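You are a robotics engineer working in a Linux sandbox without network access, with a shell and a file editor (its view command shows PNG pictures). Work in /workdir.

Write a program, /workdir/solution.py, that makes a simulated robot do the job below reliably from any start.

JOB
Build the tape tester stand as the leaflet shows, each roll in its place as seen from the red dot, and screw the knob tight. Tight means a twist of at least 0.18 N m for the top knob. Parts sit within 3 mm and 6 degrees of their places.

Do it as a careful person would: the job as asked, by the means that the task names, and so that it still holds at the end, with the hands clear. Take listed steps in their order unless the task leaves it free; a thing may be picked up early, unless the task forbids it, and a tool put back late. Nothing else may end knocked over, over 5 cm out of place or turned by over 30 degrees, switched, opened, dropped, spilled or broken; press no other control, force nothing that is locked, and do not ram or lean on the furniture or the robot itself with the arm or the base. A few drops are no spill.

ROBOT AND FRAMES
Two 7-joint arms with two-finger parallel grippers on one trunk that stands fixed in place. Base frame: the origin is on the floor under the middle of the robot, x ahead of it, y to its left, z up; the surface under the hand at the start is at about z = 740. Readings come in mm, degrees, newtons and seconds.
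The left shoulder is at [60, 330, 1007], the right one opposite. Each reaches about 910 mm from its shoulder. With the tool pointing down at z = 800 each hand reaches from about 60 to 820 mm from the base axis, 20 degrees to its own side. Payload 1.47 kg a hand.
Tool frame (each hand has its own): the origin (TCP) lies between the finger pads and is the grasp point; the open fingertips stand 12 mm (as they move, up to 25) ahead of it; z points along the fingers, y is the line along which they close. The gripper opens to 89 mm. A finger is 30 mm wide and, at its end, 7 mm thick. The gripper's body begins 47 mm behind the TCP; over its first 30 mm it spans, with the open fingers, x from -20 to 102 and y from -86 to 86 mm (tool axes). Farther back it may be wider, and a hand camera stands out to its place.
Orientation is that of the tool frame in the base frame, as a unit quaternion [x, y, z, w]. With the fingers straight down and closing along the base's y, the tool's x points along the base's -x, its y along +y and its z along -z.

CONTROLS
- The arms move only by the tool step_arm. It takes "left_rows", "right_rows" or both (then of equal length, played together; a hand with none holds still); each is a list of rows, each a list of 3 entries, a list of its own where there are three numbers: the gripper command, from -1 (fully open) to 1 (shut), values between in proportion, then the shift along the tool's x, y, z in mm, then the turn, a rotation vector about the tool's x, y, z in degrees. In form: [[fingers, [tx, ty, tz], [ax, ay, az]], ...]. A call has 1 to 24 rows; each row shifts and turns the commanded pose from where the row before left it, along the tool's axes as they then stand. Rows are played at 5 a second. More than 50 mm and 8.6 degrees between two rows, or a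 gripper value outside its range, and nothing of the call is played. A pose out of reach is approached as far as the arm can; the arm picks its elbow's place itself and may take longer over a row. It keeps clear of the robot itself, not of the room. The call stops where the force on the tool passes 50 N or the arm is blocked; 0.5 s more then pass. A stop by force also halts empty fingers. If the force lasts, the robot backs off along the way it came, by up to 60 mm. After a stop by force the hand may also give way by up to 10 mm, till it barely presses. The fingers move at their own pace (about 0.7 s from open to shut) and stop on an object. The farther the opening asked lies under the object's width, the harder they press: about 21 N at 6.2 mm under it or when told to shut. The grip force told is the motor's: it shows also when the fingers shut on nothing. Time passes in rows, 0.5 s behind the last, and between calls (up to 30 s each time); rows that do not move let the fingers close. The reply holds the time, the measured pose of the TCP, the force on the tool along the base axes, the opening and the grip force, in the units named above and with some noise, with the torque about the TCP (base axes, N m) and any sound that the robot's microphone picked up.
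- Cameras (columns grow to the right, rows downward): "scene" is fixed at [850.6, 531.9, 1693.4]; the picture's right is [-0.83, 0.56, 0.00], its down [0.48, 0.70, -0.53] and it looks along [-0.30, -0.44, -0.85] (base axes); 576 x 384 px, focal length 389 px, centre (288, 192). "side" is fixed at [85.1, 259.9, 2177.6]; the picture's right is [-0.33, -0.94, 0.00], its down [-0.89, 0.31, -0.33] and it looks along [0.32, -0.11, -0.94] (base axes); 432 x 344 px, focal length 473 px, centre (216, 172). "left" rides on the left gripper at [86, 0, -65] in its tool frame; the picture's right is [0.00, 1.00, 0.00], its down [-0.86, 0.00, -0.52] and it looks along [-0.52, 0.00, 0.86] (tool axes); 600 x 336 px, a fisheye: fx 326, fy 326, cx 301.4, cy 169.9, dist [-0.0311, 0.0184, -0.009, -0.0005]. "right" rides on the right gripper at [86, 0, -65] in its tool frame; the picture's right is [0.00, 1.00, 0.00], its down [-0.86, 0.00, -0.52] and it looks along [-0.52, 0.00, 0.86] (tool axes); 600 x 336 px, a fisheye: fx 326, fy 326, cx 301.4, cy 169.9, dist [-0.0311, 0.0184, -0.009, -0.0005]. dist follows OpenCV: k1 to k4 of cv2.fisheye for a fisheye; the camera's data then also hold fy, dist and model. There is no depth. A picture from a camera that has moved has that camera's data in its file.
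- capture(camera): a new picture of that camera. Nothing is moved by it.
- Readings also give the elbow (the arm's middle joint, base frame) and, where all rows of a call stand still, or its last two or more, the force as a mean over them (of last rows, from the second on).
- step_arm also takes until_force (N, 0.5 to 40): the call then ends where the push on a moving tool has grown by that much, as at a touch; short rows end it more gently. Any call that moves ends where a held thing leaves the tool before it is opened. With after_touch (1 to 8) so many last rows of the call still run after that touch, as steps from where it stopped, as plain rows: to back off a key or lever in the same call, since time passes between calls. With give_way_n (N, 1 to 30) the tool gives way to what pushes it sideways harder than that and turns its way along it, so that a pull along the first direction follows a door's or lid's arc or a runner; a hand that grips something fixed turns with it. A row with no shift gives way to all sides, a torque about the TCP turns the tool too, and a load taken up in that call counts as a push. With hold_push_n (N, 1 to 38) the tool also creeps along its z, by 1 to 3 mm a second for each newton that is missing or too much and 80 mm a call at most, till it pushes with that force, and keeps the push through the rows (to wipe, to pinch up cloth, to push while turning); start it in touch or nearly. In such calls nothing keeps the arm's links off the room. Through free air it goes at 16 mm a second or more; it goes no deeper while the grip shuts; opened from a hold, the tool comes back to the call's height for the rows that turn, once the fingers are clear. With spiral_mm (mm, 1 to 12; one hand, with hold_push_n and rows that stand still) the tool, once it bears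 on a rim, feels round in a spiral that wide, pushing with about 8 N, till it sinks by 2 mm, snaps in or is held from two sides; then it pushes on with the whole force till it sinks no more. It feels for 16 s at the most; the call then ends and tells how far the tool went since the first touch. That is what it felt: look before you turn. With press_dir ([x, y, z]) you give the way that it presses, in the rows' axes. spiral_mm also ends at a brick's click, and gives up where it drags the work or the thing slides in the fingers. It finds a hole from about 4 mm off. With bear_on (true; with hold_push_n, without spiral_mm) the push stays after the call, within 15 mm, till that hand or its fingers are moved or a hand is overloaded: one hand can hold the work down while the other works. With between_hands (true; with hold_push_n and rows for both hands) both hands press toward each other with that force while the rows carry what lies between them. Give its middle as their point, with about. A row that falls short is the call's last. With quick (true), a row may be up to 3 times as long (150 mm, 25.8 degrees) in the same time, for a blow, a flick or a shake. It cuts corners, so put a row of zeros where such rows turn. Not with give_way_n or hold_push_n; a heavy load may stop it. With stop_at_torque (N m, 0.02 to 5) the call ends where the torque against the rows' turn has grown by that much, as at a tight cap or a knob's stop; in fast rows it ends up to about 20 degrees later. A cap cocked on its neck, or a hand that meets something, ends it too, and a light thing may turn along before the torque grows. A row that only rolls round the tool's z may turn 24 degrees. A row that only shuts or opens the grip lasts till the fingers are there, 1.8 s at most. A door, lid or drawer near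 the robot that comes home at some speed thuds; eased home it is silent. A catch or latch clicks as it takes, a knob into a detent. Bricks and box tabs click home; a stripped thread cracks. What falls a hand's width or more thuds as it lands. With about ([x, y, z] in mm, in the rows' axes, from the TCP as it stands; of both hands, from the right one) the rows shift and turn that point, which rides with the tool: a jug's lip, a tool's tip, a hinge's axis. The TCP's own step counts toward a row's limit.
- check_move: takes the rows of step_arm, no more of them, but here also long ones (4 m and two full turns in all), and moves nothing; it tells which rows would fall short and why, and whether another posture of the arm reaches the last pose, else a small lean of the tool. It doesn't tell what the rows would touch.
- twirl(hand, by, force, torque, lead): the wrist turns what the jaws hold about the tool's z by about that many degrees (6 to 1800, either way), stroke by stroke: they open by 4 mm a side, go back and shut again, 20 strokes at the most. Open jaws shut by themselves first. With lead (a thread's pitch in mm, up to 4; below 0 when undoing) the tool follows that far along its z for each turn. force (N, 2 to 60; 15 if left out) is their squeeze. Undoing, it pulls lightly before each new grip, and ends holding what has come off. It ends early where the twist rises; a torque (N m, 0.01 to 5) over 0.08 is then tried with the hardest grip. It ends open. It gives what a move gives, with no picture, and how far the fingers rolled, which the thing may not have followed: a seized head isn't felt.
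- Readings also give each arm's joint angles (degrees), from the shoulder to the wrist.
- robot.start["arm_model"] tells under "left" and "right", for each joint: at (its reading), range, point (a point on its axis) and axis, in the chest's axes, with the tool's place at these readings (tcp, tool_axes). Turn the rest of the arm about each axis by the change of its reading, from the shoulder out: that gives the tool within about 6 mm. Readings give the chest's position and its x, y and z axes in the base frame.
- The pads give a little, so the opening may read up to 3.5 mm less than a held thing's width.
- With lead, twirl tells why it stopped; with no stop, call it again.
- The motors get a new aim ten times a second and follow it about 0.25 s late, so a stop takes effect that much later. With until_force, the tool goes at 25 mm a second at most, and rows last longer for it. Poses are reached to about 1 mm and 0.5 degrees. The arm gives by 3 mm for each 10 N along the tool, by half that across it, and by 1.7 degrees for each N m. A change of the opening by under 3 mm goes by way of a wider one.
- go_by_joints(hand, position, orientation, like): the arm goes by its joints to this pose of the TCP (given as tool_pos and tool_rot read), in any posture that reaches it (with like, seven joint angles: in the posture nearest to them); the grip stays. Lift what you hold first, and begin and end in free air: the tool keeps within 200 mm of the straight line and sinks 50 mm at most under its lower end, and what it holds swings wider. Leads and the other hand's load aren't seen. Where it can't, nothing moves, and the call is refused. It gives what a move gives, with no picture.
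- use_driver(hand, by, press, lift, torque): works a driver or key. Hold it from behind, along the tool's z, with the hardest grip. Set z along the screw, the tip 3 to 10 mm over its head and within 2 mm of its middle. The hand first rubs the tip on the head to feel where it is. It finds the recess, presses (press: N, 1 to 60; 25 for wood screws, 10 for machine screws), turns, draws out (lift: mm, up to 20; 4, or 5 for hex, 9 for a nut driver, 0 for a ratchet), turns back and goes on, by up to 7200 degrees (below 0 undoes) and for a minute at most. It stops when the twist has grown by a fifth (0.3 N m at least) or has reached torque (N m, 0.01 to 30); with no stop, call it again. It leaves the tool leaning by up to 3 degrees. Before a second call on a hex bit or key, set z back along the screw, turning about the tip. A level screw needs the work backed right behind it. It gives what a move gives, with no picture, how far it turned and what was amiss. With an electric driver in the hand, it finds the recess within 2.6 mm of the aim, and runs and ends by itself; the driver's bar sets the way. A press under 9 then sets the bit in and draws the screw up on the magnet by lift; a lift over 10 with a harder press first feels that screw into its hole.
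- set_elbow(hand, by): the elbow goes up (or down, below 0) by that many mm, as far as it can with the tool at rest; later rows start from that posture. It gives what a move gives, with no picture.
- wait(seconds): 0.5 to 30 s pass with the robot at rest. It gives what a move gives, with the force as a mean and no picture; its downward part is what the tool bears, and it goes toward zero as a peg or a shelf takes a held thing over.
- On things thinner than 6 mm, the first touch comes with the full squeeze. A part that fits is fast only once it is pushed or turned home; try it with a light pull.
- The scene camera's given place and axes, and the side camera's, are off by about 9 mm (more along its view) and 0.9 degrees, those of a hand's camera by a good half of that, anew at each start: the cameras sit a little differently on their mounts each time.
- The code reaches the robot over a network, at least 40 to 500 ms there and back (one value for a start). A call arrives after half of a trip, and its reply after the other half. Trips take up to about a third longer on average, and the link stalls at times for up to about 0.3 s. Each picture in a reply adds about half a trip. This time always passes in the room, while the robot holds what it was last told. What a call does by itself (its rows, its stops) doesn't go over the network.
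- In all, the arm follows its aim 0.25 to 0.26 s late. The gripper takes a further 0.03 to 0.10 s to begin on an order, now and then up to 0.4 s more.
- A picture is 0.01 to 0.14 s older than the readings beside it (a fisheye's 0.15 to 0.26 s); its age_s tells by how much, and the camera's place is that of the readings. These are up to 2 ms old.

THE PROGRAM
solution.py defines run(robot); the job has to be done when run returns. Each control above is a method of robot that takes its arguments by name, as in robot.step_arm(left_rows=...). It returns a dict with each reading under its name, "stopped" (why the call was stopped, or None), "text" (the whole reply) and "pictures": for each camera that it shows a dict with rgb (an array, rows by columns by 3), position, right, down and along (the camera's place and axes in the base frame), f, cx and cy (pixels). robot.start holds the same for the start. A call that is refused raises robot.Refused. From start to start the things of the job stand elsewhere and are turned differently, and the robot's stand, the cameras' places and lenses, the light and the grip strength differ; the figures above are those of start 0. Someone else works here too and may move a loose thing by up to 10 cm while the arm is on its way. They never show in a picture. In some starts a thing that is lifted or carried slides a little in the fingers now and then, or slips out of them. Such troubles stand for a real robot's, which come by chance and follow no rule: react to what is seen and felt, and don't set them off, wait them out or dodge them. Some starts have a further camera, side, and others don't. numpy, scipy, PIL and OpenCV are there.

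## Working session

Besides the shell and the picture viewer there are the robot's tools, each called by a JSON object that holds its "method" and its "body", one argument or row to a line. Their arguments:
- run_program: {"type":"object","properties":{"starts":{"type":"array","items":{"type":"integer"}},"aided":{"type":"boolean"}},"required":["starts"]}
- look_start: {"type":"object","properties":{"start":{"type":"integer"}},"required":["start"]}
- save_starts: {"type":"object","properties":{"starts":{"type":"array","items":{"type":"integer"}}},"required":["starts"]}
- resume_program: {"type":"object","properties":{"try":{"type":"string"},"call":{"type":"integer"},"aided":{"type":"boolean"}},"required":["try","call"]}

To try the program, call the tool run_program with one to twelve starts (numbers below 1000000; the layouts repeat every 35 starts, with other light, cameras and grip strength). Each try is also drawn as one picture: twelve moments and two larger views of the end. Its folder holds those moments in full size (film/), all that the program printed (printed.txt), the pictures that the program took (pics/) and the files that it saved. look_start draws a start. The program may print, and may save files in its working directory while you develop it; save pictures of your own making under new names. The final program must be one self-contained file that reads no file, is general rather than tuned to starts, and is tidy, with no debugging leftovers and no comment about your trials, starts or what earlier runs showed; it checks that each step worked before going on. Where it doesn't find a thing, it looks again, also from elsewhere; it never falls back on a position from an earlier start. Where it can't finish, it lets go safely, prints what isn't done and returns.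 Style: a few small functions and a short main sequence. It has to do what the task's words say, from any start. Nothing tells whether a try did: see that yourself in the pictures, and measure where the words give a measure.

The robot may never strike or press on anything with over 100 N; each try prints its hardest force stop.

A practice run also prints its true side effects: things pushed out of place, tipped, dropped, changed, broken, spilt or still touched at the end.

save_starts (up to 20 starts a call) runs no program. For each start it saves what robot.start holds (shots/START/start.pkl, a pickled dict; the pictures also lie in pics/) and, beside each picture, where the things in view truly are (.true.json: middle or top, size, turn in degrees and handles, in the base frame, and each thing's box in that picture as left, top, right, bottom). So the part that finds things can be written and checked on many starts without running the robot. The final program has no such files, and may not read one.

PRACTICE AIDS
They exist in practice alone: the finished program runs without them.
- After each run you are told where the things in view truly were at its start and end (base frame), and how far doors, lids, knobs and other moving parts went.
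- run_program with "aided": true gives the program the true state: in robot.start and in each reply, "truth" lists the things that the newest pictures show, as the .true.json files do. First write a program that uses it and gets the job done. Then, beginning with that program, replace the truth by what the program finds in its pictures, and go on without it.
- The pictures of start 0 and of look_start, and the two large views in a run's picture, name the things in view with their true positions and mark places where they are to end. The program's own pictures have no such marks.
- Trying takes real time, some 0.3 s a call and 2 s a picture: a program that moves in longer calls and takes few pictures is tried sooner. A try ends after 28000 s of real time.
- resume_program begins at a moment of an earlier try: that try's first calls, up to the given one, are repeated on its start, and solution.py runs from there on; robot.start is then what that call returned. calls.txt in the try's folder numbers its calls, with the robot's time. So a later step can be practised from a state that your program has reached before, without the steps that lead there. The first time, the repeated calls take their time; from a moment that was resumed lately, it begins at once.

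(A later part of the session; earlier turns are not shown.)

```bash
cd /workdir; cat src/10_head.py src/20_see.py src/30_fit.py
```

```text
"""Build the tape tester stand: pegs, rolls, shelf, pegs, rolls, knob.

Lengths are in mm and angles in degrees, in the base frame. A hand's pose is
[x, y, z, yaw, lean]: the TCP, the direction of the hand's camera side, and how
far the fingers point toward that side. The fingers always close level.
"""
from collections import defaultdict
from contextlib import suppress
from dataclasses import dataclass, field, replace
from functools import partial
from itertools import product

import cv2
import numpy as np
from scipy.ndimage import gaussian_filter1d, map_coordinates
from scipy.optimize import least_squares, linear_sum_assignment
from scipy.spatial.transform import Rotation

TABLE = 740.0
UP = np.array([0.0, 0.0, 1.0])
SIGN = {"left": 1, "right": -1}


class Trouble(Exception):
    """A step did not work out."""


# ---------------------------------------------------------------- geometry

def wrap(angle):
    return (angle + 180.0) % 360.0 - 180.0


def heading(angle):
    a = np.radians(angle)
    return np.stack([np.cos(a), np.sin(a), np.zeros_like(a)], -1)


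def bearing(v):
    return np.degrees(np.arctan2(v[..., 1], v[..., 0]))


def norm(v):
    return np.linalg.norm(v, axis=-1)


def unit(v):
    return v / (norm(v)[..., None] + 1e-9)


def dot(a, b):
    return (a * b).sum(-1)


def circle(centre, radius, count):
    return centre + radius * heading(np.arange(count) * 360.0 / count)


def tool_axes(pose):
    """The tool's x, y and z as the columns of a matrix, for one pose or many."""
    side, lean = heading(pose[..., 3]), np.radians(pose[..., 4:5])
    x = side * np.cos(lean) + UP * np.sin(lean)
    z = side * np.sin(lean) - UP * np.cos(lean)
    return np.stack([x, np.cross(z, x), z], -1)


def shoulder(side):
    return np.array([60.0, 330.0 * SIGN[side], 1007.0])


def turn_of(side, pose):
    """The hand's yaw as counted from the direction of the arm."""
    return wrap(pose[..., 3] - bearing(pose[..., :3] - shoulder(side)))


def posture(side, pose):
    """Joint angles with the elbow straight up, and whether they are comfortable."""
    upper, fore = 297.7, 351.2
    axes = tool_axes(pose)
    x, z = axes[..., 0], axes[..., 2]
    flange = pose[..., :3] - 247.0 * z - shoulder(side)
    forearm = unit(flange * [1, 1, 0])
    stretched = (abs(turn_of(side, pose)) < 33) & (pose[..., 4] > 40) & (norm(flange) > 480)
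    for _ in range(8):
        offset = np.where(stretched[..., None], flange, forearm)
        offset = unit(offset - dot(offset, z)[..., None] * z)
        wrist = flange - 76.0 * offset
        span, out = norm(wrist), norm(wrist[..., :2])
        rise = np.arctan2(wrist[..., 2], out)
        bend = [np.arccos(np.clip((a * a + span ** 2 - b * b) / (2 * a * span), -1, 1))
                for a, b in ((upper, fore), (fore, upper))]
        pitch = rise - bend[1] - np.radians(12.75)
        level = unit(wrist * [1, 1, 0])
        forearm = level * np.cos(pitch)[..., None] + UP * np.sin(pitch)[..., None]
    across, hinge = np.cross(UP, level), np.cross(offset, z)
    j2 = 79.84 - np.degrees(rise + bend[0])
    j5 = np.degrees(np.arctan2(dot(hinge, np.cross(across, forearm)), dot(hinge, across)))
    j6 = np.degrees(np.arctan2(dot(forearm, offset), dot(forearm, z)))
    j7 = np.degrees(np.arctan2(dot(np.cross(x, offset), z), dot(x, offset)))
    s = SIGN[side]
    joints = np.stack([-s * bearing(wrist), j2, 0 * j2, 90 - j2 - np.degrees(pitch), s * j5, j6, s * j7], -1)
    elbow_y = upper * np.cos(rise + bend[0]) * level[..., 1]
    off_wall = (side == "left") | (elbow_y > np.minimum(-55, wrist[..., 1]))
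    return joints, off_wall & (span < 640) & (out > 190) & (stretched | (abs(j5) < 80) & (j6 > 22)) & (abs(j7) < 166)


# ------------------------------------------------------------------ seeing

class View:
    """A hand camera's picture, with the camera's true mount and the table made neutral."""

    def __init__(self, picture, tcp, mount, grey):
        self.picture, self.tcp = picture, tcp
        self.set_mount(mount)
        self.rgb = (picture["rgb"] / grey).astype(np.float32)
        self.hue, self.saturation, value = cv2.split(cv2.cvtColor(self.rgb, cv2.COLOR_RGB2HSV))
        self.wood = self.tint(27, 62, 0.1) & (self.rgb[..., 0] - self.rgb[..., 2] > 0.22)
        fingers = (value < 0.45) & (self.saturation < 0.35) & (np.arange(len(value))[:, None] > 205)
        self.clear = 1 - cv2.morphologyEx(fingers.astype(np.float32), cv2.MORPH_OPEN, np.ones((7, 7)))

    def set_mount(self, mount):
        """The mount is the lens's offset from the TCP and its small turn, both in the stated axes."""
        axes = stated_axes(self.picture)
        self.eye = self.tcp + mount[:3] @ axes
        self.axes = Rotation.from_rotvec(mount[3:], degrees=True).as_matrix().T @ axes

    def project(self, points):
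        q = (points - self.eye) @ self.axes.T
        r = norm(q[..., :2]) + 1e-9
        angle = np.minimum(np.arctan2(r, q[..., 2]), 1.3)
        bent = angle * np.polyval([*self.picture["dist"][::-1], 1], angle * angle)
        return q[..., :2] * (self.picture["f"] * bent / r)[..., None] + [self.picture["cx"], self.picture["cy"]]

    def read(self, image, pixels):
        pixels = pixels.astype(np.float32)
        return cv2.remap(image.astype(np.float32), pixels, None, cv2.INTER_LINEAR, borderValue=0)

    def hide(self, points):
        """Mark what lies behind a thing with these corners as out of sight."""
        cv2.fillConvexPoly(self.clear, cv2.convexHull(self.project(points).astype(np.int32)), 0)

    def tint(self, low, high, saturation):
        return (self.hue > low) & (self.hue < high) & (self.saturation > saturation)


def stated_axes(picture):
    return np.array([picture[k] for k in ("right", "down", "along")])


def table_grey(picture):
    rgb = picture["rgb"].reshape(-1, 3).astype(float)
    return np.median(rgb[(rgb.min(1) > 60) & (rgb[:, 2] > 0.8 * rgb.max(1))], 0)


CELL = 1.5


def grid(low, high, height):
    x, y = np.meshgrid(np.arange(low[0], high[0], CELL), np.arange(low[1], high[1], CELL), indexing="ij")
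    return np.stack([x, y, np.full_like(x, height)], -1).astype(np.float32)


def ring_mean(image, inner, outer):
    steps = np.arange(-int(outer / CELL) - 1, int(outer / CELL) + 2) * CELL
    r = np.hypot(steps[:, None], steps)
    kernel = np.clip((r - inner) / CELL + 0.5, 0, 1) * np.clip((outer - r) / CELL + 0.5, 0, 1)
    return cv2.filter2D(image, -1, kernel / kernel.sum())


def signs_of_things(view, cells):
    """Per kind of thing: how much each table cell looks like its middle, and whether it is in sight."""
    low, middle, high = (view.project(cells + h * UP) for h in (6, 21, 36))
    wood = view.read(view.wood, middle)
    brown = [view.read(view.tint(10, 28, 0.25), level) for level in (low, middle, high)]
    green = view.read(view.tint(120, 175, 0.12), middle)
    colour = np.log(view.read(view.rgb, middle) + 0.12)
    core, tape, bore, around = (ring_mean(colour, *r) for r in ((13.7, 15.5), (17, 20), (0, 11), (26, 32)))
    blotchy = np.sqrt(abs(ring_mean(colour ** 2, 17, 20) - tape ** 2).sum(2))
    white = core.min(2) - np.maximum(tape.min(2), ring_mean(colour, 10, 12.5).min(2))
    paper = cv2.blur(np.log(view.read(view.rgb.min(2), low) + 0.12), (3, 3))
    clear = view.read(view.clear, middle)
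    small, large = ring_mean(clear, 0, 24), ring_mean(clear, 55, 85)
    return {
        "foot": (ring_mean(wood, 64, 75) - ring_mean(wood, 82, 92), large),
        "shelf": (ring_mean(wood, 55, 65) - ring_mean(wood, 71, 77), large),
        "peg": (np.minimum(ring_mean(brown[0], 0, 8), ring_mean(brown[2], 0, 8)) - ring_mean(brown[1], 26, 32), small),
        "knob": (ring_mean(green, 0, 14) - ring_mean(green, 24, 30), small),
        "roll": (2 * np.minimum(norm(tape - bore), norm(tape - around)) - 2 * blotchy + 2 * np.maximum(white, 0), small),
        "tray": (view.read(view.wood, low), small),
        "edge": (np.clip(cv2.filter2D(paper, -1, np.c_[[-1.0, 0, 0, 0, 0, 0, 1]]) / 0.3, 0, 1), small),
    }


def likeness(views, cells):
    """Blend the signs from all views, the steep ones counting most."""
    total, weights = defaultdict(float), defaultdict(lambda: 1e-3)
    for view in views:
        steep = unit(view.eye - cells)[..., 2] ** 6
        for kind, (score, seen) in signs_of_things(view, cells).items():
            weight = steep * np.clip(seen * 10 - 9, 0, 1)
            total[kind] += weight * score
            weights[kind] += weight
    return {kind: total[kind] / weights[kind] for kind in total}


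def peaks(cells, score, least, apart):
    score, found = score.copy(), []
    while score.max() > least:
        found.append(cells.reshape(-1, 3)[score.argmax()].astype(float))
        score[norm(cells - found[-1]) < apart] = 0
    return found


def find_leaflet(cells, edge):
    """The middle of the leaflet's lower edge, and the way that it leans."""
    best = (0, None, None)
    for yaw in np.arange(-15.0, 15.1, 1.0):
        half = 210 * heading(yaw + 90)[1::-1] / CELL
        kernel = cv2.line(np.zeros((81, 285)), *(np.round([142, 40] + s * half).astype(int) for s in (1, -1)), 1)
        match = cv2.filter2D(edge, -1, kernel / kernel.sum(), borderType=cv2.BORDER_CONSTANT) * (cells[..., 0] > 500)
        if match.max() > best[0]:
            best = match.max(), cells.reshape(-1, 3)[match.argmax()].astype(float), yaw
    return best


def find_trays(cells, wood):
    """The four corners of each tray."""
    solid = cv2.morphologyEx((wood > 0.5).astype(np.uint8), cv2.MORPH_OPEN, np.ones((11, 11)))
    patches = [p for p in cv2.findContours(solid, cv2.RETR_EXTERNAL, cv2.CHAIN_APPROX_SIMPLE)[0]
               if cv2.contourArea(p) * CELL ** 2 > 9000 and max(cv2.minAreaRect(p)[1]) * CELL < 400]
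    return [cells[0, 0, :2] + CELL * cv2.boxPoints(cv2.minAreaRect(p))[:, ::-1] for p in patches]


# --------------------------------------------------------------- measuring
# A thing's place is [x, y, z, tilt about x, tilt about y, yaw] of the middle of its
# base. Its outline has a row for each edge point: the point, the outward direction,
# the colour that grows outward (none: any change), the range of viewing slopes
# (outward over upward) from which it shows, and the direction of the edge.

ANY, DARK, PALE = (0, 0, 0), (0.2, 0.4, 0.4), (-0.3, -0.35, -0.35)
WOOD, BROWN, RED, GREEN = (-0.7, 0, 0.7), (-0.6, 0.7, 0.5), (-0.7, 0.7, 0), (0.9, -1.15, 0.25)
WHOLE, NEAR, FAR = (-np.inf, np.inf), (0.08, np.inf), (-np.inf, 0)


def edge(points, out, along, colour, slopes=WHOLE):
    return np.c_[points, out, np.tile([*colour, *slopes], (len(out), 1)), along]


def loop(height, radius, colour, slopes=WHOLE, centre=0.0):
    out = circle(0.0, 1.0, int(10 + 1.6 * radius))
    return edge(centre + height * UP + radius * out, out, np.cross(UP, out), colour, slopes)


def square(height, width, colour):
    out = np.repeat(circle(0.0, 1.0, 4), 6, 0)
    along = np.tile(np.linspace(-0.35, 0.35, 6), 4)[:, None] * np.cross(UP, out)
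    return edge(height * UP + width * (out / 2 + along), out, np.cross(UP, out), colour)


def slot(tier, index):
    """The middle of a hole's mouth, in the frame of the foot (tier 0) or the shelf (tier 1)."""
    rho, height = ((50.8, 24.0), (43.75, 15.0))[tier]
    return rho * heading(45.0 + 90.0 * index) + height * UP


def peg_outline(centre=0.0):
    return np.vstack([loop(36.5, 12.7, BROWN, FAR, centre), loop(38, 11.1, PALE, NEAR, centre)])


RIMS = loop(24, 77.9, WOOD), loop(15, 69.1, WOOD)
RED_DOT = loop(24, 7, RED, WHOLE, 64 * heading(0.0))
THREAD = loop(0, 3, DARK)
BOSS = np.vstack([loop(51, 14.6, ANY), square(51, 12.7, DARK)])


def deck_outline(tier, pegs=()):
    """The foot or the shelf, with the pegs that are on it."""
    edges = [RIMS[tier], (RED_DOT, BOSS)[tier]]
    for index in range(4):
        mouth = slot(tier, index)
        edges.append(peg_outline(mouth - 10 * UP) if index in pegs else loop(0, 13.4, DARK, WHOLE, mouth))
    return np.vstack(edges)


OUTLINES = {
    "foot": deck_outline(0),
    "shelf": deck_outline(1),
    "peg": peg_outline(),
    "roll": np.vstack([loop(20.2, 13.8, DARK), loop(20.2, 16.2, PALE), loop(20.2, 21.55, ANY), loop(0, 21.5, ANY, NEAR)]),
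    "knob": np.vstack([loop(26.1, 12, ANY), loop(20, 15.8, ANY, (-0.6, 0)), loop(9.5, 15.5, ANY, (0.08, 0.6))]),
}


def attitude(place):
    tilt = Rotation.from_rotvec(place[..., 3:6] * [1, 1, 0], degrees=True)
    return (tilt * Rotation.from_rotvec(place[..., 5:6] * UP, degrees=True)).as_matrix()


def placed(points, place):
    return points @ np.swapaxes(attitude(place), -1, -2) + place[..., None, :3]


def in_sight(view, outline, place):
    """The outline's rows that face the camera inside the picture, and their normals there."""
    points, out = placed(outline[:, :3], place), outline[:, 3:6] @ attitude(place).T
    pixels = view.project(points)
    tangent = view.project(points + outline[:, 11:] @ attitude(place).T) - pixels
    normals = unit(tangent[:, ::-1] * [1, -1])
    normals *= np.sign(dot(normals, view.project(points + out) - pixels))[:, None]
    slope = dot(out, view.eye - points) / ((view.eye - points) @ attitude(place)[:, 2])
    shown = (outline[:, 9] < slope) & (slope < outline[:, 10])
    shown &= ((pixels > 4) & (pixels < np.array(view.rgb.shape[1::-1]) - 5)).all(1)
    return outline[shown], normals[shown]


def contrast(change, outline):
    colour = outline[:, 6:9]
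    return np.where(colour.any(1), dot(change, colour), 0.6 * norm(change))


def edges_near(view, outline, place, reach):
    """Look along the outline's normals for edges. Gives the distance to them as a function of the place."""
    outline, normals = in_sight(view, outline, place)
    pixels = view.project(placed(outline[:, :3], place))
    steps = np.arange(-reach - 2, reach + 2.01, 0.25)
    rgb = view.read(view.rgb, pixels + steps[:, None, None] * normals)
    slope = contrast(4 * gaussian_filter1d(rgb, 2.5, axis=0, order=1), outline)[7:-7]
    best, each = slope[1:-1].argmax(0) + 1, np.arange(len(pixels))
    before, peak, after = (slope[best + k, each] for k in (-1, 0, 1))
    found = (peak >= np.maximum(before, after)) & (peak > 0.008 + 0.02 * rgb.mean((0, 2)))
    shift = steps[7 + best] + 0.125 * (before - after) / np.minimum(before - 2 * peak + after, -1e-9)
    points, normals, edges = outline[found, :3], normals[found], (pixels + shift[:, None] * normals)[found]
    return lambda at: dot(view.project(placed(points, at)) - edges, normals), len(outline)


def sharpness(view, outline, normals, points, width):
    """The mean contrast across the outline, for each set of its points."""
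    pixels = view.project(points)
    outer, inner = (np.log(view.read(view.rgb, pixels + s * width * normals) + 0.12) for s in (1, -1))
    return np.clip(contrast(outer - inner, outline), -0.1, 0.35).mean(1)


def rough_fit(view, outline, guess, freedom):
    """Try many places round the guess and keep the one with the most contrast along the outline."""
    outline, normals = in_sight(view, outline, guess)
    random, best = np.random.default_rng(0), guess
    for scale, width in ((1.0, 3.0), (0.4, 2.0), (0.15, 1.5)):
        places = best + scale * random.normal(size=(600, len(freedom))) @ freedom
        best = places[sharpness(view, outline, normals, placed(outline[:, :3], places), width).argmax()]
    return best


def fit(view, outline, guess, freedom):
    """The place that matches the picture, and the share of the outline that it finds there.

    Each row of freedom is a way in which the place may be off, by about that much."""
    if len(in_sight(view, outline, guess)[0]) < 12:
        return guess, 0.0
    place = rough_fit(view, outline, guess, freedom)
    amounts = np.linalg.lstsq(freedom.T, place - guess, rcond=None)[0]
    slack = np.clip(230 / norm(view.eye - guess[:3]), 1, 1.6)
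    for reach in (3.0, 2.0, 1.5):
        distance, count = edges_near(view, outline, place, reach * slack)
        amounts = least_squares(lambda u: np.r_[np.arcsinh(distance(guess + u @ freedom) / (0.4 * slack)), u], amounts,
                                loss="soft_l1").x
        place = guess + amounts @ freedom
    return place, (abs(distance(place)) < 0.9 * slack).sum() / count


def freedom(sideways, up=0.0, tilt=0.0, yaw=0.0):
    spread = np.array([sideways, sideways, up, tilt, tilt, yaw])
    return np.diag(spread)[spread > 0]


def dot_side(views, places):
    """The direction of the red dot from the foot's middle."""
    redness = 0.0
    for view, place in zip(views, places):
        rgb = view.read(view.rgb, view.project(circle(place[:3] + 24 * UP, 64.0, 180)[None]))[0]
        redness += np.log((rgb[:, 0] + 0.1) / (rgb[:, 1] + 0.1))
    return 2.0 * gaussian_filter1d(redness, 2, mode="wrap").argmax()


def hole_phase(view, centre):
    """The shelf's yaw, from the four dark holes."""
    light = view.read(view.rgb[..., 0], view.project(circle(centre + 15 * UP, 43.75, 180)[None]))[0]
    return -np.degrees(np.angle(np.fft.rfft(light)[4])) / 4


def solve_mount(views, places, mount):
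    """The camera's mount and the foot's place that agree best with all the views."""
    distances = [edges_near(view, OUTLINES["foot"], place, 1.5)[0] for view, place in zip(views, places)]

    def misfit(unknown):
        for view in views:
            view.set_mount(unknown[:6])
        place = np.array([*unknown[6:8], TABLE, 0, 0, unknown[8]])
        return np.concatenate([distance(place) for distance in distances] + [(unknown[:6] - mount) / [20, 20, 20, 2, 2, 2]])

    start = least_squares(misfit, np.r_[mount, places[0][[0, 1, 5]]]).x
    best = least_squares(misfit, start, loss="cauchy", f_scale=0.3)
    return best.x[:6], np.array([*best.x[6:8], TABLE, 0, 0, best.x[8]]), np.median(abs(misfit(best.x)))
```

```bash
cd /workdir; cat src/40_world.py
```

```text
# --------------------------------------------------------------- the table

@dataclass(frozen=True)
class Kind:
    width: float      # where the fingers take it
    profile: tuple    # radius and height along its side
    tips: tuple       # heights of the fingertips over its base, the best first
    travel: float     # how far it goes down from the first touch to its seat
    rests: tuple = ()  # tilts at which it may come to rest after a fall

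    @property
    def height(self):
        return self.profile[-1][1]

    @property
    def radius(self):
        return max(self.profile)[0]

    def body(self):
        return np.vstack([circle(height * UP, radius, 48) for radius, height in self.profile])


KINDS = {"peg": Kind(26, ((11.5, 0), (12.9, 1.5), (12.9, 36.5), (11.5, 38)), (16,), 10, (55, 90)),
         "knob": Kind(31, ((10, 0), (10.5, 3), (15.7, 9.5), (16, 20), (12, 26)), (7, 13), 10, (61, 90, 123, 180)),
         "roll": Kind(43, ((21.5, 0), (21.5, 20)), (5, 10, 14), 28),
         "shelf": Kind(29, ((69, 0), (69, 15), (15, 51)), (26,), 61)}
# Hue and saturation of the tapes, and each tier's rolls anticlockwise from the red dot.
TAPES = {"red": (3, 0.56), "orange": (29, 0.6), "yellow": (48, 0.57), "green": (102, 0.36),
         "teal": (181, 0.42), "blue": (224, 0.43), "purple": (275, 0.42), "pink": (342, 0.24)}
TIERS = (("yellow", "green", "blue", "red"), ("orange", "teal", "purple", "pink"))
SHELF_SEAT, STUD_TOP = 94.0, 155.0


@dataclass(eq=False)
class Part:
    kind: str
    place: np.ndarray
    name: str

    def tilt(self):
        return norm(self.place[3:5])

    def along(self, share):
        """A point on its axis, from the base (0) to the top (1)."""
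        return placed(share * KINDS[self.kind].height * UP[None], self.place)[0]

    def body(self):
        return placed(KINDS[self.kind].body(), self.place)

    def spot(self):
        """The point of the floor under its middle."""
        return np.r_[self.along(0.5)[:2], self.body()[:, 2].min()]

    def on_stand(self):
        return self.spot()[2] > TABLE + 9

    def openings(self, yaw):
        """The fingers' opening on the way to it, and shut on it."""
        if not self.tilt():
            return KINDS[self.kind].width + 18, KINDS[self.kind].width
        width = np.ptp(self.body() @ heading(yaw + 90))
        return width + 10, width

    def blocks(self):
        if self.kind == "shelf":
            return [column(self.place, 69, 15), column(self.place, 15, 51)]
        return [wall(self.along(0), self.along(1), KINDS[self.kind].radius, self.body()[:, 2].max())]


def resting(kind, spot, tilt, way):
    """The place of a part that lies over the spot, with its top tilted toward that way."""
    place = np.r_[0, 0, 0, tilt * heading(way + 90.0)[:2], way]
    return place + np.r_[spot - Part(kind, place, kind).spot(), 0, 0, 0]


@dataclass
class Stand:
    """What is built so far. The decks are the places of the foot and, later, the shelf."""
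    decks: list
    pegs: tuple = field(default_factory=lambda: ([], []))
    rolls: tuple = field(default_factory=lambda: ([], []))
    knob: Part = None

    def outline(self):
        tier = len(self.decks) - 1
        return deck_outline(tier, self.pegs[tier])

    def move_to(self, place):
        shift = place - self.decks[-1]
        self.decks = [deck + shift * [1, 1, 0, 0, 0, 1] for deck in self.decks[:-1]] + [place]

    def mouths(self, tier):
        return placed(np.array([slot(tier, index) for index in range(4)]), self.decks[tier])

    def seat(self, kind, index):
        """The place where a part belongs."""
        deck = self.decks[-1]
        if kind in ("shelf", "knob"):
            return deck + [0, 0, SHELF_SEAT if kind == "shelf" else KINDS["shelf"].height, 0, 0, 0]
        mouth = self.mouths(len(self.decks) - 1)[index]
        return np.r_[mouth - (10 * UP if kind == "peg" else 0), 0, 0, 0]

    def blocks(self):
        foot = self.decks[0]
        rows = [column(foot, r, h) for r, h in ((78, 24), (13, SHELF_SEAT), (9, 141), (5, STUD_TOP))]
        rows += [row for shelf in self.decks[1:] for row in Part("shelf", shelf, "shelf").blocks()]
        rows += self.knob.blocks() if self.knob else []
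        for tier in range(len(self.decks)):
            mouths = self.mouths(tier)
            rows += [column(mouths[index], 13, 28) for index in self.pegs[tier]]
            rows += [column(mouths[index], 21.5, 20) for index in self.rolls[tier]]
        return rows


def column(base, radius, height):
    return wall(base, base, radius, base[2] + height)


def wall(start, end, radius, top):
    """Everything under top and within radius of a line on the table is blocked."""
    return [*start[:2], *end[:2], radius, top]


@dataclass
class World:
    stand: Stand
    wanted: list
    loose: list = field(default_factory=list)
    trays: list = field(default_factory=list)
    leaflet: np.ndarray = None
    back: float = 0.0         # the way in which the leaflet leans
    right_wall: float = -460.0

    def behind_leaflet(self, points):
        return dot((points - self.leaflet) * [1, 1, 0], heading(self.back))

    def tray_depth(self, point):
        """How far inside a tray the point lies; below 0 if outside."""
        return max([cv2.pointPolygonTest(tray.astype(np.float32), point[:2].tolist(), True) for tray in self.trays],
                   default=-1000)

    def floor(self, point, tilt=0.0):
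        """The point on which a part comes to rest there. If nearly upright, it sinks into a hole of the stand."""
        if norm((point - self.stand.decks[-1][:3])[:2]) > 78:
            return np.r_[point[:2], TABLE + 4 * (self.tray_depth(point) > 0)]
        mouths = self.stand.mouths(len(self.stand.decks) - 1)
        return np.r_[point[:2], mouths[0, 2] - 9 * (tilt < 45 and norm((mouths - point)[:, :2]).min() < 13)]

    def blocks(self, without=None):
        back, left = heading(self.back), heading(self.back + 90)
        rows = self.stand.blocks()
        rows += [row for part in self.loose if part is not without for row in part.blocks()]
        rows += [wall(tray[k - 1], tray[k], 6, TABLE + 11) for tray in self.trays for k in range(4)]
        rows += [wall(self.leaflet + d * back - 205 * left, self.leaflet + d * back + 205 * left, 8, TABLE + 1.8 * d + 12)
                 for d in range(5, 160, 10)]
        rows.append(wall(self.leaflet + 285 * back - 900 * left, self.leaflet + 285 * back + 900 * left, 100, 3000))
        rows.append(wall((0, self.right_wall - 100), (1200, self.right_wall - 100), 100, 3000))
        return np.array(rows)


def best_views(views, point):
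    """The views that show the point, the steepest first."""
    def merit(view):
        rim = view.project(circle(point + 20 * UP, 25.0, 12)[None])
        return view.read(view.clear, rim).min() + unit(view.eye - point)[2]
    return sorted(views, key=merit, reverse=True)


def contour(view, kind, place):
    """The outline of a tipped part in this view: its silhouette, and the rim of an end that faces the camera."""
    body, eye = KINDS[kind].body(), (view.eye - place[:3]) @ attitude(place)
    hull = cv2.convexHull(view.project(placed(body, place)).astype(np.float32), returnPoints=False)[:, 0]
    corners = body[np.r_[hull, hull[0]]]
    length = np.r_[0, np.cumsum(norm(np.diff(corners, axis=0)))]
    points = np.stack([np.interp(np.linspace(0, length[-1], 57)[1:], length, c) for c in corners.T], -1)
    along = unit(np.roll(points, 1, 0) - np.roll(points, -1, 0))
    out = unit(np.cross(along, eye - points))
    rows = [edge(points, out * np.sign(dot(out, points - body.mean(0)))[:, None], along, BROWN if kind == "peg" else GREEN)]
    for end, facing in ((0, -1), (-1, 1)):
        radius, height = KINDS[kind].profile[end]
        rim = loop(height, radius, ANY)
        if facing * unit(eye - height * UP)[2] > 0.3:
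            rows.append(rim[rim[:, 3:6] @ unit(eye * [1, 1, 0]) > 0.3])
            rows += [THREAD] * (kind == "knob" and end == 0)
    return np.vstack(rows)


def measure(view, part):
    """The part as the view shows it near where it is thought to be, and the share of its outline that is seen."""
    spot, tilt, way = part.spot(), part.tilt(), part.place[5]
    free, outline = freedom(3, yaw=3 * (part.kind == "shelf")), OUTLINES[part.kind]
    if tilt:
        turns = [resting(part.kind, spot, tilt + more, way + further) - part.place for more, further in ((1.5, 0), (0, 7))]
        free, outline = np.vstack([free, *turns]), contour(view, part.kind, part.place)
    place, share = fit(view, outline, part.place, free)
    return replace(part, place=place), share


def scan(view, outline, guess, span):
    """The place, level with the guess, that gives the most contrast along the outline, and that contrast."""
    outline, normals = in_sight(view, outline, guess)
    if len(outline) < 12:
        return guess, 0.0
    for step, count, width in ((3.0, span // 3, 5.0), (1.0, 3, 2.0), (0.3, 3, 0.9)):
        steps = step * np.arange(-count, count + 1)
        shifts = np.stack(np.meshgrid(steps, steps, [0.0]), -1).reshape(-1, 1, 3)
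        score = sharpness(view, outline, normals, placed(outline[:, :3], guess) + shifts, width)
        guess = guess + np.r_[shifts[score.argmax(), 0], 0, 0, 0]
    return guess, score.max()


def identify(world, views, part):
    """Try all the ways in which a peg or the knob may lie near its spot, and measure it in the likeliest."""
    def trial(tilt, way):
        place = resting(part.kind, world.floor(part.spot(), tilt), tilt, way)
        scans = [scan(view, contour(view, part.kind, place), place, 15) for view in views]
        return sum(score for _, score in scans), replace(part, place=scans[0][0])

    upright = trial(0, 0)
    tipped = max((trial(*rest) for rest in product(KINDS[part.kind].rests, range(0, 360, 12))), key=lambda t: t[0])
    seen, share = measure(views[0], upright[1])
    return (seen, share) if share > 0.42 and 1.08 * upright[0] > tipped[0] else measure(views[0], tipped[1])


def name_rolls(views, rolls, names):
    """Give each roll the wanted colour that it is most like."""
    def chroma(hue, saturation):
        return saturation * heading(float(hue))

    seen = []
    for roll in rolls:
        view = best_views(views, roll.place[:3])[0]
        tape = np.median(view.read(view.rgb, view.project(circle(roll.place[:3] + 20 * UP, 19.0, 24)[None])), 1)
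        seen.append(chroma(*cv2.cvtColor(tape[None], cv2.COLOR_RGB2HSV)[0, 0, :2]))
    cost = norm(np.reshape(seen, (-1, 1, 3)) - np.reshape([chroma(*TAPES[name]) for name in names], (-1, 3))) ** 2
    pairs = zip(*linear_sum_assignment(cost))
    return [Part("roll", rolls[i].place, names[j]) for i, j in pairs if cost[i, j] < 0.3 ** 2]


def find_parts(world, views, cells, like):
    """Fill in the trays and the upright parts that are still wanted. Gives what may be parts but doesn't fit."""
    behind, beside = world.behind_leaflet(cells), dot(cells - world.leaflet, heading(world.back + 90))
    free = (behind < 150) & ((behind < -8) | (abs(beside) > 218)) & (norm(cells - world.stand.decks[0][:3]) > 86)
    shelves = peaks(cells, like["shelf"] * free, 0.65, 100)[:"shelf" in world.wanted]
    for centre in shelves:
        free &= norm(cells - centre) > 76
    world.trays = find_trays(cells, like["tray"] * free)
    world.loose, suspects = [], []
    for kind, least in (("shelf", 0), ("roll", 0.2), ("peg", 0.4), ("knob", 0.35)):
        found = []
        for centre in shelves if kind == "shelf" else peaks(cells, like[kind] * free, least, 24)[:14]:
            view = best_views(views, centre)[0]
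            guess = Part(kind, np.r_[world.floor(centre), 0, 0, hole_phase(view, centre)], kind)
            part, share = measure(view, guess)
            if share > 0.55:
                found.append(part)
                free &= norm((cells - part.place[:3])[..., :2]) > KINDS[kind].radius + 10
            elif KINDS[kind].rests:
                suspects.append(guess)
        colours = [name for name in world.wanted if name in TAPES]
        world.loose += name_rolls(views, found, colours) if kind == "roll" else found[:world.wanted.count(kind)]
    world.right_wall = min([world.right_wall] + [part.place[1] - 120 for part in world.loose])
    return suspects


def suspects_on(stand, views):
    """What looks like a peg or the knob on top of the stand, where none belongs."""
    tier, deck = len(stand.decks) - 1, stand.decks[-1]
    mouths = stand.mouths(tier)
    cells = grid(deck[:2] - 120, deck[:2] + 120, mouths[0, 2] - 4)
    like, free = likeness(views, cells), norm((cells - deck[:3])[..., :2]) < 75
    for index in stand.pegs[tier]:
        free &= norm(cells - mouths[index]) > 22
    return [Part(kind, np.r_[centre, 0, 0, 0], kind) for kind in ("peg", "knob")
            for centre in peaks(cells, like[kind] * free, 0.35, 24)]


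def find_fallen(world, views, suspects):
    """Take the likeliest suspects for the parts that are still missing."""
    def missing(part):
        return [other.name for other in world.loose].count(part.name) < world.wanted.count(part.name)

    found = [identify(world, best_views(views, part.spot())[:3], part) for part in suspects if missing(part)]
    for part, share in sorted(found, key=lambda pair: -pair[1]):
        if share > 0.33 and missing(part) and all(norm(part.spot() - other.spot()) > 20 for other in world.loose):
            world.loose.append(part)


def find_stand(view, stand, least=0.4):
    """Measure the stand where it was, else search round there. Gives how far it has moved."""
    before, tier, outline = stand.decks[-1], len(stand.decks) - 1, stand.outline()
    place, share = fit(view, outline, before, freedom(1.5, yaw=1.5))
    if share < least:
        rim = RIMS[tier]
        centre = fit(view, rim, scan(view, rim, before, 120)[0], freedom(3))[0]
        tries = [fit(view, outline, centre + [0, 0, 0, 0, 0, turn], freedom(1.5, yaw=4)) for turn in range(-40, 41, 10)]
        place, share = max(tries, key=lambda t: t[1])
    if share < least:
        raise Trouble("the stand is not in sight")
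    stand.move_to(place)
    return norm(place[:2] - before[:2]) + abs(place[5] - before[5])
```

```bash
cd /workdir; cat src/50_plan.py src/60_hand.py
```

```text
# ---------------------------------------------------------------- planning

LEANS = (-15.0, 0.0, 12.0, 25.0, 35.0, 43.0, 50.0, 57.0)
YAWS = np.arange(0.0, 360.0, 10.0)
CRUISE, STROKE = 985.0, 300.0
PULLS = (0, 30, -30, 60, -60, 90, 120, 150, 180, 210, 240)
PARKED = {"left": np.array([350.0, 600, 1100, 0, 0]), "right": np.array([380.0, -330, 1150, 0, 0])}


@dataclass
class Hold:
    """How a part sits in the hand: its base in the tool frame, the lean at which it is put down, its yaw there."""
    kind: str
    offset: np.ndarray
    lean: float
    width: float
    twist: float = 0.0

    def pose(self, base, yaw):
        """The hand's pose, or poses, with the part's base there."""
        pose = np.stack(np.broadcast_arrays(0.0, 0.0, 0.0, yaw, self.lean), -1)
        pose[..., :3] = base[:3] - tool_axes(pose) @ self.offset
        return pose

    def place(self, pose):
        return np.r_[pose[:3] + tool_axes(pose) @ self.offset, 0, 0, pose[3] + self.twist]

    def balls(self):
        rim = circle(11 * UP, KINDS[self.kind].radius - 9, 16) @ tool_axes(np.array([0, 0, 0, 0, self.lean]))
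        return np.c_[self.offset + rim, np.full(16, 11)]


def finger_length(opening):
    return np.interp(opening, [26, 45, 65, 89], [25, 23.5, 20, 12])


def planned_hold(kind, lean, tips):
    """The hold whose lowest fingertip corner is so far over the part's base."""
    x, slant, width = np.clip(-lean / 3, -11, 11), np.radians(lean), KINDS[kind].width
    rise = tips + (15 - abs(x)) * abs(np.sin(slant))
    return Hold(kind, np.array([x - rise * np.sin(slant), 0, finger_length(width) + rise * np.cos(slant)]), lean, width)


def hold_on(part, pose, tip_by):
    """The hold on a part that is taken at this pose and put down with so much more lean."""
    axes = tool_axes(pose + [0, 0, 0, 0, tip_by])
    body = (part.body() - pose[:3]) @ tool_axes(pose) @ axes.T
    base = np.r_[body.mean(0)[:2], body[:, 2].min()] if part.tilt() else part.place[:3] - pose[:3]
    return Hold(part.kind, base @ axes * [1, 0, 1], pose[4] + tip_by, part.openings(pose[3])[1], part.place[5] - pose[3])


def hand_balls(opening, shut_to):
    """Balls (x, y, z, radius) in the tool frame that fill the hand, with the fingers at two openings."""
    balls = [(-44, 0, -92, 19), (-44, 0, -110, 19), (87, 0, -77, 18), (99, 0, -84, 19), (62, 0, -108, 15),
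             (0, 0, -170, 42), (0, 0, -210, 46), (0, 0, -250, 52)]
    balls += [(x, y, -62, 17) for x in (-4, 12) for y in (-38, -13, 13, 38)]
    balls += [(x, y, z, 23) for x in (-15, 15) for y in (-32, 0, 32) for z in (-95, -132)]
    for width in (opening, shut_to):
        tip = finger_length(width)
        for s in (1, -1):
            balls += [(x, s * (width / 2 + 4), tip - 3.5, 4) for x in (-12, -6, 0, 6, 12)]
            balls += [(x, s * (width / 2 + 7), tip - z, 8) for x in (-8, 8) for z in (17, 30, 43)]
            balls += [(0, s * (width / 2 + y), tip - z, 13) for y, z in ((22, 52), (36, 72))]
    return np.array(balls, float)


def ball_centres(poses, balls):
    return poses[..., None, :3] + balls[:, :3] @ np.swapaxes(tool_axes(poses), -1, -2)


def clearance(side, poses, balls, blocks):
    """The least gap between the hand and anything else, the other hand included."""
    other = PARKED["left" if side == "right" else "right"]
    blocks = np.vstack([blocks, wall(other - 300 * np.eye(5)[0], other + 60 * np.eye(5)[0], 100, 3000)])
    points = ball_centres(poses, balls)
    gap = points[..., 2] - TABLE
    for block in blocks:
        line, off = block[2:4] - block[:2], points[..., :2] - block[:2]
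        off = off - np.clip(off @ line / (line @ line + 1e-9), 0, 1)[..., None] * line
        gap = np.minimum(gap, np.hypot(np.maximum(norm(off) - block[4], 0), np.maximum(points[..., 2] - block[5], 0)))
    return (gap - balls[:, 3]).min(-1)


def comfortable(side, pose):
    return posture(side, pose)[1] & (abs(turn_of(side, pose)) < 156)


def shifted(pose, up=0.0, ahead=0.0, left=0.0):
    moved = np.array(pose)
    moved[..., :3] += up * UP + ahead * heading(pose[..., 3]) + left * heading(pose[..., 3] + 90)
    return moved


def way_up(world, side, pose, balls):
    """A free way to cruising height in front of the leaflet: straight up to a bend, then slanting to its top."""
    inward, height = unit((shoulder(side) - pose[:3]) * [1, 1, 0]), max(CRUISE - pose[2], 0)
    pulls, bends = np.array(list(product(PULLS, (0, 4, 8)))).T
    steps = np.arange(13)[:, None]
    ways = np.tile(pose, (13, len(pulls), 1))
    ways[..., :3] += (pulls * np.maximum(steps - bends, 0) / (12 - bends))[..., None] * inward + steps[..., None] * height / 12 * UP
    possible = (world.behind_leaflet(ways[-1, :, :3]) < 0) & posture(side, ways[1 if height else -1:])[1].all(0)
    tightness = np.maximum(10 - clearance(side, ways[1:], balls, world.blocks()), 0) ** 2
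    best = np.argmin(tightness.mean(0) + abs(pulls) / 4 + 1e4 * ~possible)
    return ways[bends[best], best], ways[-1, best]


def discomfort(side, poses, balls, blocks, rise):
    """The cost of working at each of these poses, coming from rise above it."""
    gap = clearance(side, poses, balls, blocks)
    possible = (gap > 1) & comfortable(side, poses) & comfortable(side, shifted(poses, rise))
    return np.where(possible, 30 / np.maximum(gap, 1) + (turn_of(side, poses) / 90) ** 2, np.inf)


def placing_costs(side, hold, seat, yaws, blocks):
    """A part comes straight down to a seat on the stand from as high as the stud."""
    rise = TABLE + STUD_TOP + 25 - seat[2] if seat[2] > TABLE + 5 else 30
    return discomfort(side, hold.pose(seat, yaws), hand_balls(hold.width + 10, hold.width), blocks, rise)


def plans(world, part, seat, busy):
    """Ways (cost, side, pose, change of lean) to take the part and put it straight on its seat, if one is given."""
    if part.tilt():
        return righting_plans(world, part) if seat is None else []
    kind, blocks, ways = KINDS[part.kind], world.blocks(part), []
    leans = (0.0,) if part.kind == "knob" and seat is not None else LEANS
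    for side, lean, tips in product(SIGN, leans, kind.tips):
        hold = planned_hold(part.kind, lean, tips)
        poses = hold.pose(part.place, YAWS)
        if not posture(side, poses)[1].any():
            continue
        cost = discomfort(side, poses, hand_balls(*part.openings(0.0)), blocks, 45)
        if seat is not None and part.kind == "shelf":
            cost += np.tile(placing_costs(side, hold, seat, YAWS + seat[5] - part.place[5], blocks).reshape(4, 9).min(0), 4)
        elif seat is not None:
            cost += placing_costs(side, hold, seat, YAWS, blocks).min()
        cost += ((lean - 22) / 18) ** 2 + (tips - kind.tips[0]) + 2 * (side != busy)
        if cost.min() < np.inf:
            ways.append((cost.min(), side, poses[cost.argmin()], 0.0))
    return ways


def righting_plans(world, part):
    """Ways to take a tipped part and stand it up by a change of lean, or else to lay it down in the open."""
    ways, tilt, blocks = [], part.tilt(), world.blocks(part)
    needed = [min(tilt, 90)] + [tilt - 180] * int(part.kind == "peg" and tilt > 80)
    for side, turn in product(SIGN, (0, 90, 180, 270)):
        yaw, across = part.place[5] + turn, turn % 180
        spots = [np.r_[part.along(share)[:2], part.spot()[2]] for share in ((0.5,) if across else (0.5, 0.35, 0.65))]
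        poses = np.array([planned_hold(part.kind, lean, tips).pose(spot, yaw)
                          for lean, tips, spot in product(np.arange(-35.0, 58, 4), (4, 8), spots)])
        opening, width = part.openings(yaw)
        costs = discomfort(side, poses, hand_balls(opening, width), blocks, 45)
        changes = [(0.0, 40 + across / 10)]
        changes += [(share * angle * (1 - turn / 90), extra) for angle in needed for share, extra in ((1, 0), (0.8, 4))] * (not across)
        for (cost, pose), (tip_by, extra) in product(zip(costs, poses), changes):
            if cost < np.inf and -35 <= pose[4] + tip_by <= 57:
                release = hold_on(part, pose, tip_by).pose(np.array([0, 0, TABLE]), 0.0)
                gap = (ball_centres(release, hand_balls(opening, width))[:, 2] - TABLE - hand_balls(opening, width)[:, 3]).min()
                if gap > 2:
                    ways.append((cost + extra + 10 / gap, side, pose, tip_by))
    return ways


def placing_yaw(world, side, hold, seat):
    if hold.kind == "knob":
        return bearing(seat[:3] - shoulder(side)) + STROKE / 2
    yaws = seat[5] - hold.twist + np.arange(0.0, 360.0, 90.0) if hold.kind == "shelf" else YAWS
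    cost = placing_costs(side, hold, seat, yaws, world.blocks())
    if cost.min() == np.inf:
        raise Trouble(f"the {hold.kind} can't be placed as it is held")
    return yaws[cost.argmin()]


def free_spot(world, side, hold):
    """The hand's pose for setting its part down on bare table, where it is easy to take up again."""
    blocks, foot = world.blocks(), world.stand.decks[0][:3]
    spots = np.stack(np.meshgrid(np.arange(360.0, 640, 20), np.arange(-360.0, 420, 20), [TABLE]), -1).reshape(-1, 3)
    line, off = blocks[:, 2:4] - blocks[:, :2], spots[:, None, :2] - blocks[:, :2]
    off -= np.clip(dot(off, line) / (dot(line, line) + 1e-9), 0, 1)[..., None] * line
    room = (norm(off) - blocks[:, 4]).min(1) - KINDS[hold.kind].radius
    merit = np.minimum(room, 70) - 0.1 * norm(spots - foot) - 0.1 * abs(spots[:, 0] - 420)
    for k in np.argsort(-merit):
        if room[k] > 12 and world.tray_depth(spots[k]) < 0:
            cost = placing_costs(side, hold, spots[k], YAWS, blocks)
            if cost.min() < np.inf:
                return hold.pose(spots[k], YAWS[cost.argmin()])
    raise Trouble(f"there is no room to set the {hold.kind} down")


# ------------------------------------------------------------------ moving

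class Hand:
    """One arm. Its aim is the commanded pose and its pose the measured one."""

    def __init__(self, robot, side):
        self.robot, self.side = robot, side
        self.opening, self.hold, self.mount, self.grey = 89.0, None, None, None
        self.note(robot.start)
        self.aim = self.pose.copy()

    def note(self, reply):
        yaw, pitch, _ = Rotation.from_quat(reply[f"{self.side}_tool_rot"]).as_euler("ZYX", degrees=True)
        self.pose = np.r_[reply[f"{self.side}_tool_pos"], yaw, -pitch]
        self.width, self.squeeze = reply[f"{self.side}_width"], reply[f"{self.side}_grasp_force"]
        self.reply = reply

    def call(self, control, **arguments):
        try:
            self.note(getattr(self.robot, control)(**arguments))
        except self.robot.Refused as refusal:
            raise Trouble(f"{control} was refused: {refusal}")
        if self.reply["stopped"]:
            self.aim = self.pose.copy()
        if self.hold and abs(self.width - self.hold.width) > 12:
            lost, self.hold = self.hold, None
            self.grip(lost.width + 10)
            raise Trouble(f"the {lost.kind} has left the fingers")
        return not self.reply["stopped"]

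    def send(self, moves, **options):
        rows = [[1 - 2 * self.opening / 89, *np.array(move, float).tolist()] for move in moves]
        return self.call("step_arm", **{f"{self.side}_rows": rows}, **options)

    def play(self, poses, **options):
        """Go through these poses, one a row. Tells whether the call ran to its end."""
        moves = []
        for pose in poses:
            axes = tool_axes(self.aim)
            turn = Rotation.from_matrix(axes.T @ tool_axes(pose)).as_rotvec(degrees=True)
            moves.append(((pose - self.aim)[:3] @ axes, turn))
            self.aim = np.array(pose)
        return self.send(moves, **options)

    def glide(self, goal, step=20.0, **options):
        """Go in a straight line. Tells whether the hand got there without touching anything."""
        goal = np.r_[goal[:3], self.aim[3] + wrap(goal[3] - self.aim[3]), goal[4]]
        count = int(max(norm((goal - self.aim)[:3]) / step, norm((goal - self.aim)[3:]) / 4) + 0.99)
        poses = np.linspace(self.aim, goal, count + 1)[1:]
        if not all(self.play(poses[k:k + 24], **options) for k in range(0, count, 24)):
            return False
        if norm((self.pose - goal)[:3]) > 10:
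            self.aim = self.pose.copy()
            raise Trouble("the arm fell short")
        return True

    def creep(self, goal, step=8.0):
        if not self.glide(goal, step, until_force=4):
            raise Trouble("the hand met something on its way")

    def roll(self, by, step, **options):
        """Turn about the upright fingers. Tells whether the turn ran to its end."""
        count = int(max(np.ceil(abs(by) / step), 1))
        self.aim = self.aim + [0, 0, 0, by, 0]
        return self.send([([0, 0, 0], [0, 0, -by / count])] * count, **options)

    def grip(self, opening):
        self.opening = opening
        self.play([self.aim])

    def jump(self, pose):
        if not self.call("go_by_joints", hand=self.side, position=pose[:3].tolist(), like=posture(self.side, pose)[0].tolist(),
                         orientation=Rotation.from_matrix(tool_axes(pose)).as_quat().tolist()):
            raise Trouble("the arm was stopped on its way")
        self.aim = np.array(pose)

    def cruise(self, goal):
        """Cross high over the table in short hops, with the wrist turning the way that it can."""
        ends = [np.r_[pose[:3], turn_of(self.side, pose), pose[4]] for pose in (self.aim, goal)]
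        count = int(np.ceil(max(abs(ends[1] - ends[0]) / [300, 300, 300, 70, 40]) - 0.002))
        for pose in np.linspace(*ends, count + 1)[1:-1]:
            pose[3] += bearing(pose[:3] - shoulder(self.side))
            choices = np.array([[*pose[:4], pose[4] + change] for change in (0, -10, 10, -20, 20, -30, -40)])
            for choice in choices[posture(self.side, choices)[1]][:1]:
                self.jump(choice)
        if count:
            self.jump(goal)

    def way_up(self, world, pose):
        width = self.width if self.hold else self.opening
        balls = np.vstack([hand_balls(width, width)] + ([self.hold.balls()] if self.hold else []))
        return way_up(world, self.side, pose, balls)

    def rise(self, world):
        if self.aim[2] < CRUISE - 2 and not all(map(self.glide, self.way_up(world, self.aim))):
            raise Trouble("the hand met something on its way up")

    def travel(self, world, goal):
        """Go up, across and carefully down to the goal; a goal up high may be drawn in to be within reach."""
        bend, top = self.way_up(world, goal)
        self.rise(world)
        self.cruise(top)
        if goal[2] < CRUISE:
            self.creep(bend)
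            self.creep(goal)

    def look(self):
        self.call("wait", seconds=0.5)
        picture = self.robot.capture(camera=self.side)["pictures"][self.side]
        if self.mount is None:
            self.mount = np.r_[stated_axes(picture) @ (picture["position"] - self.pose[:3]), 0, 0, 0]
            self.grey = table_grey(picture)
        return View(picture, self.pose[:3], self.mount, self.grey)


def engage(hands, world, side):
    """Park the other hand and give this one."""
    for hand in hands.values():
        if hand.side != side:
            hand.rise(world)
            hand.cruise(PARKED[hand.side])
    return hands.get(side)
```

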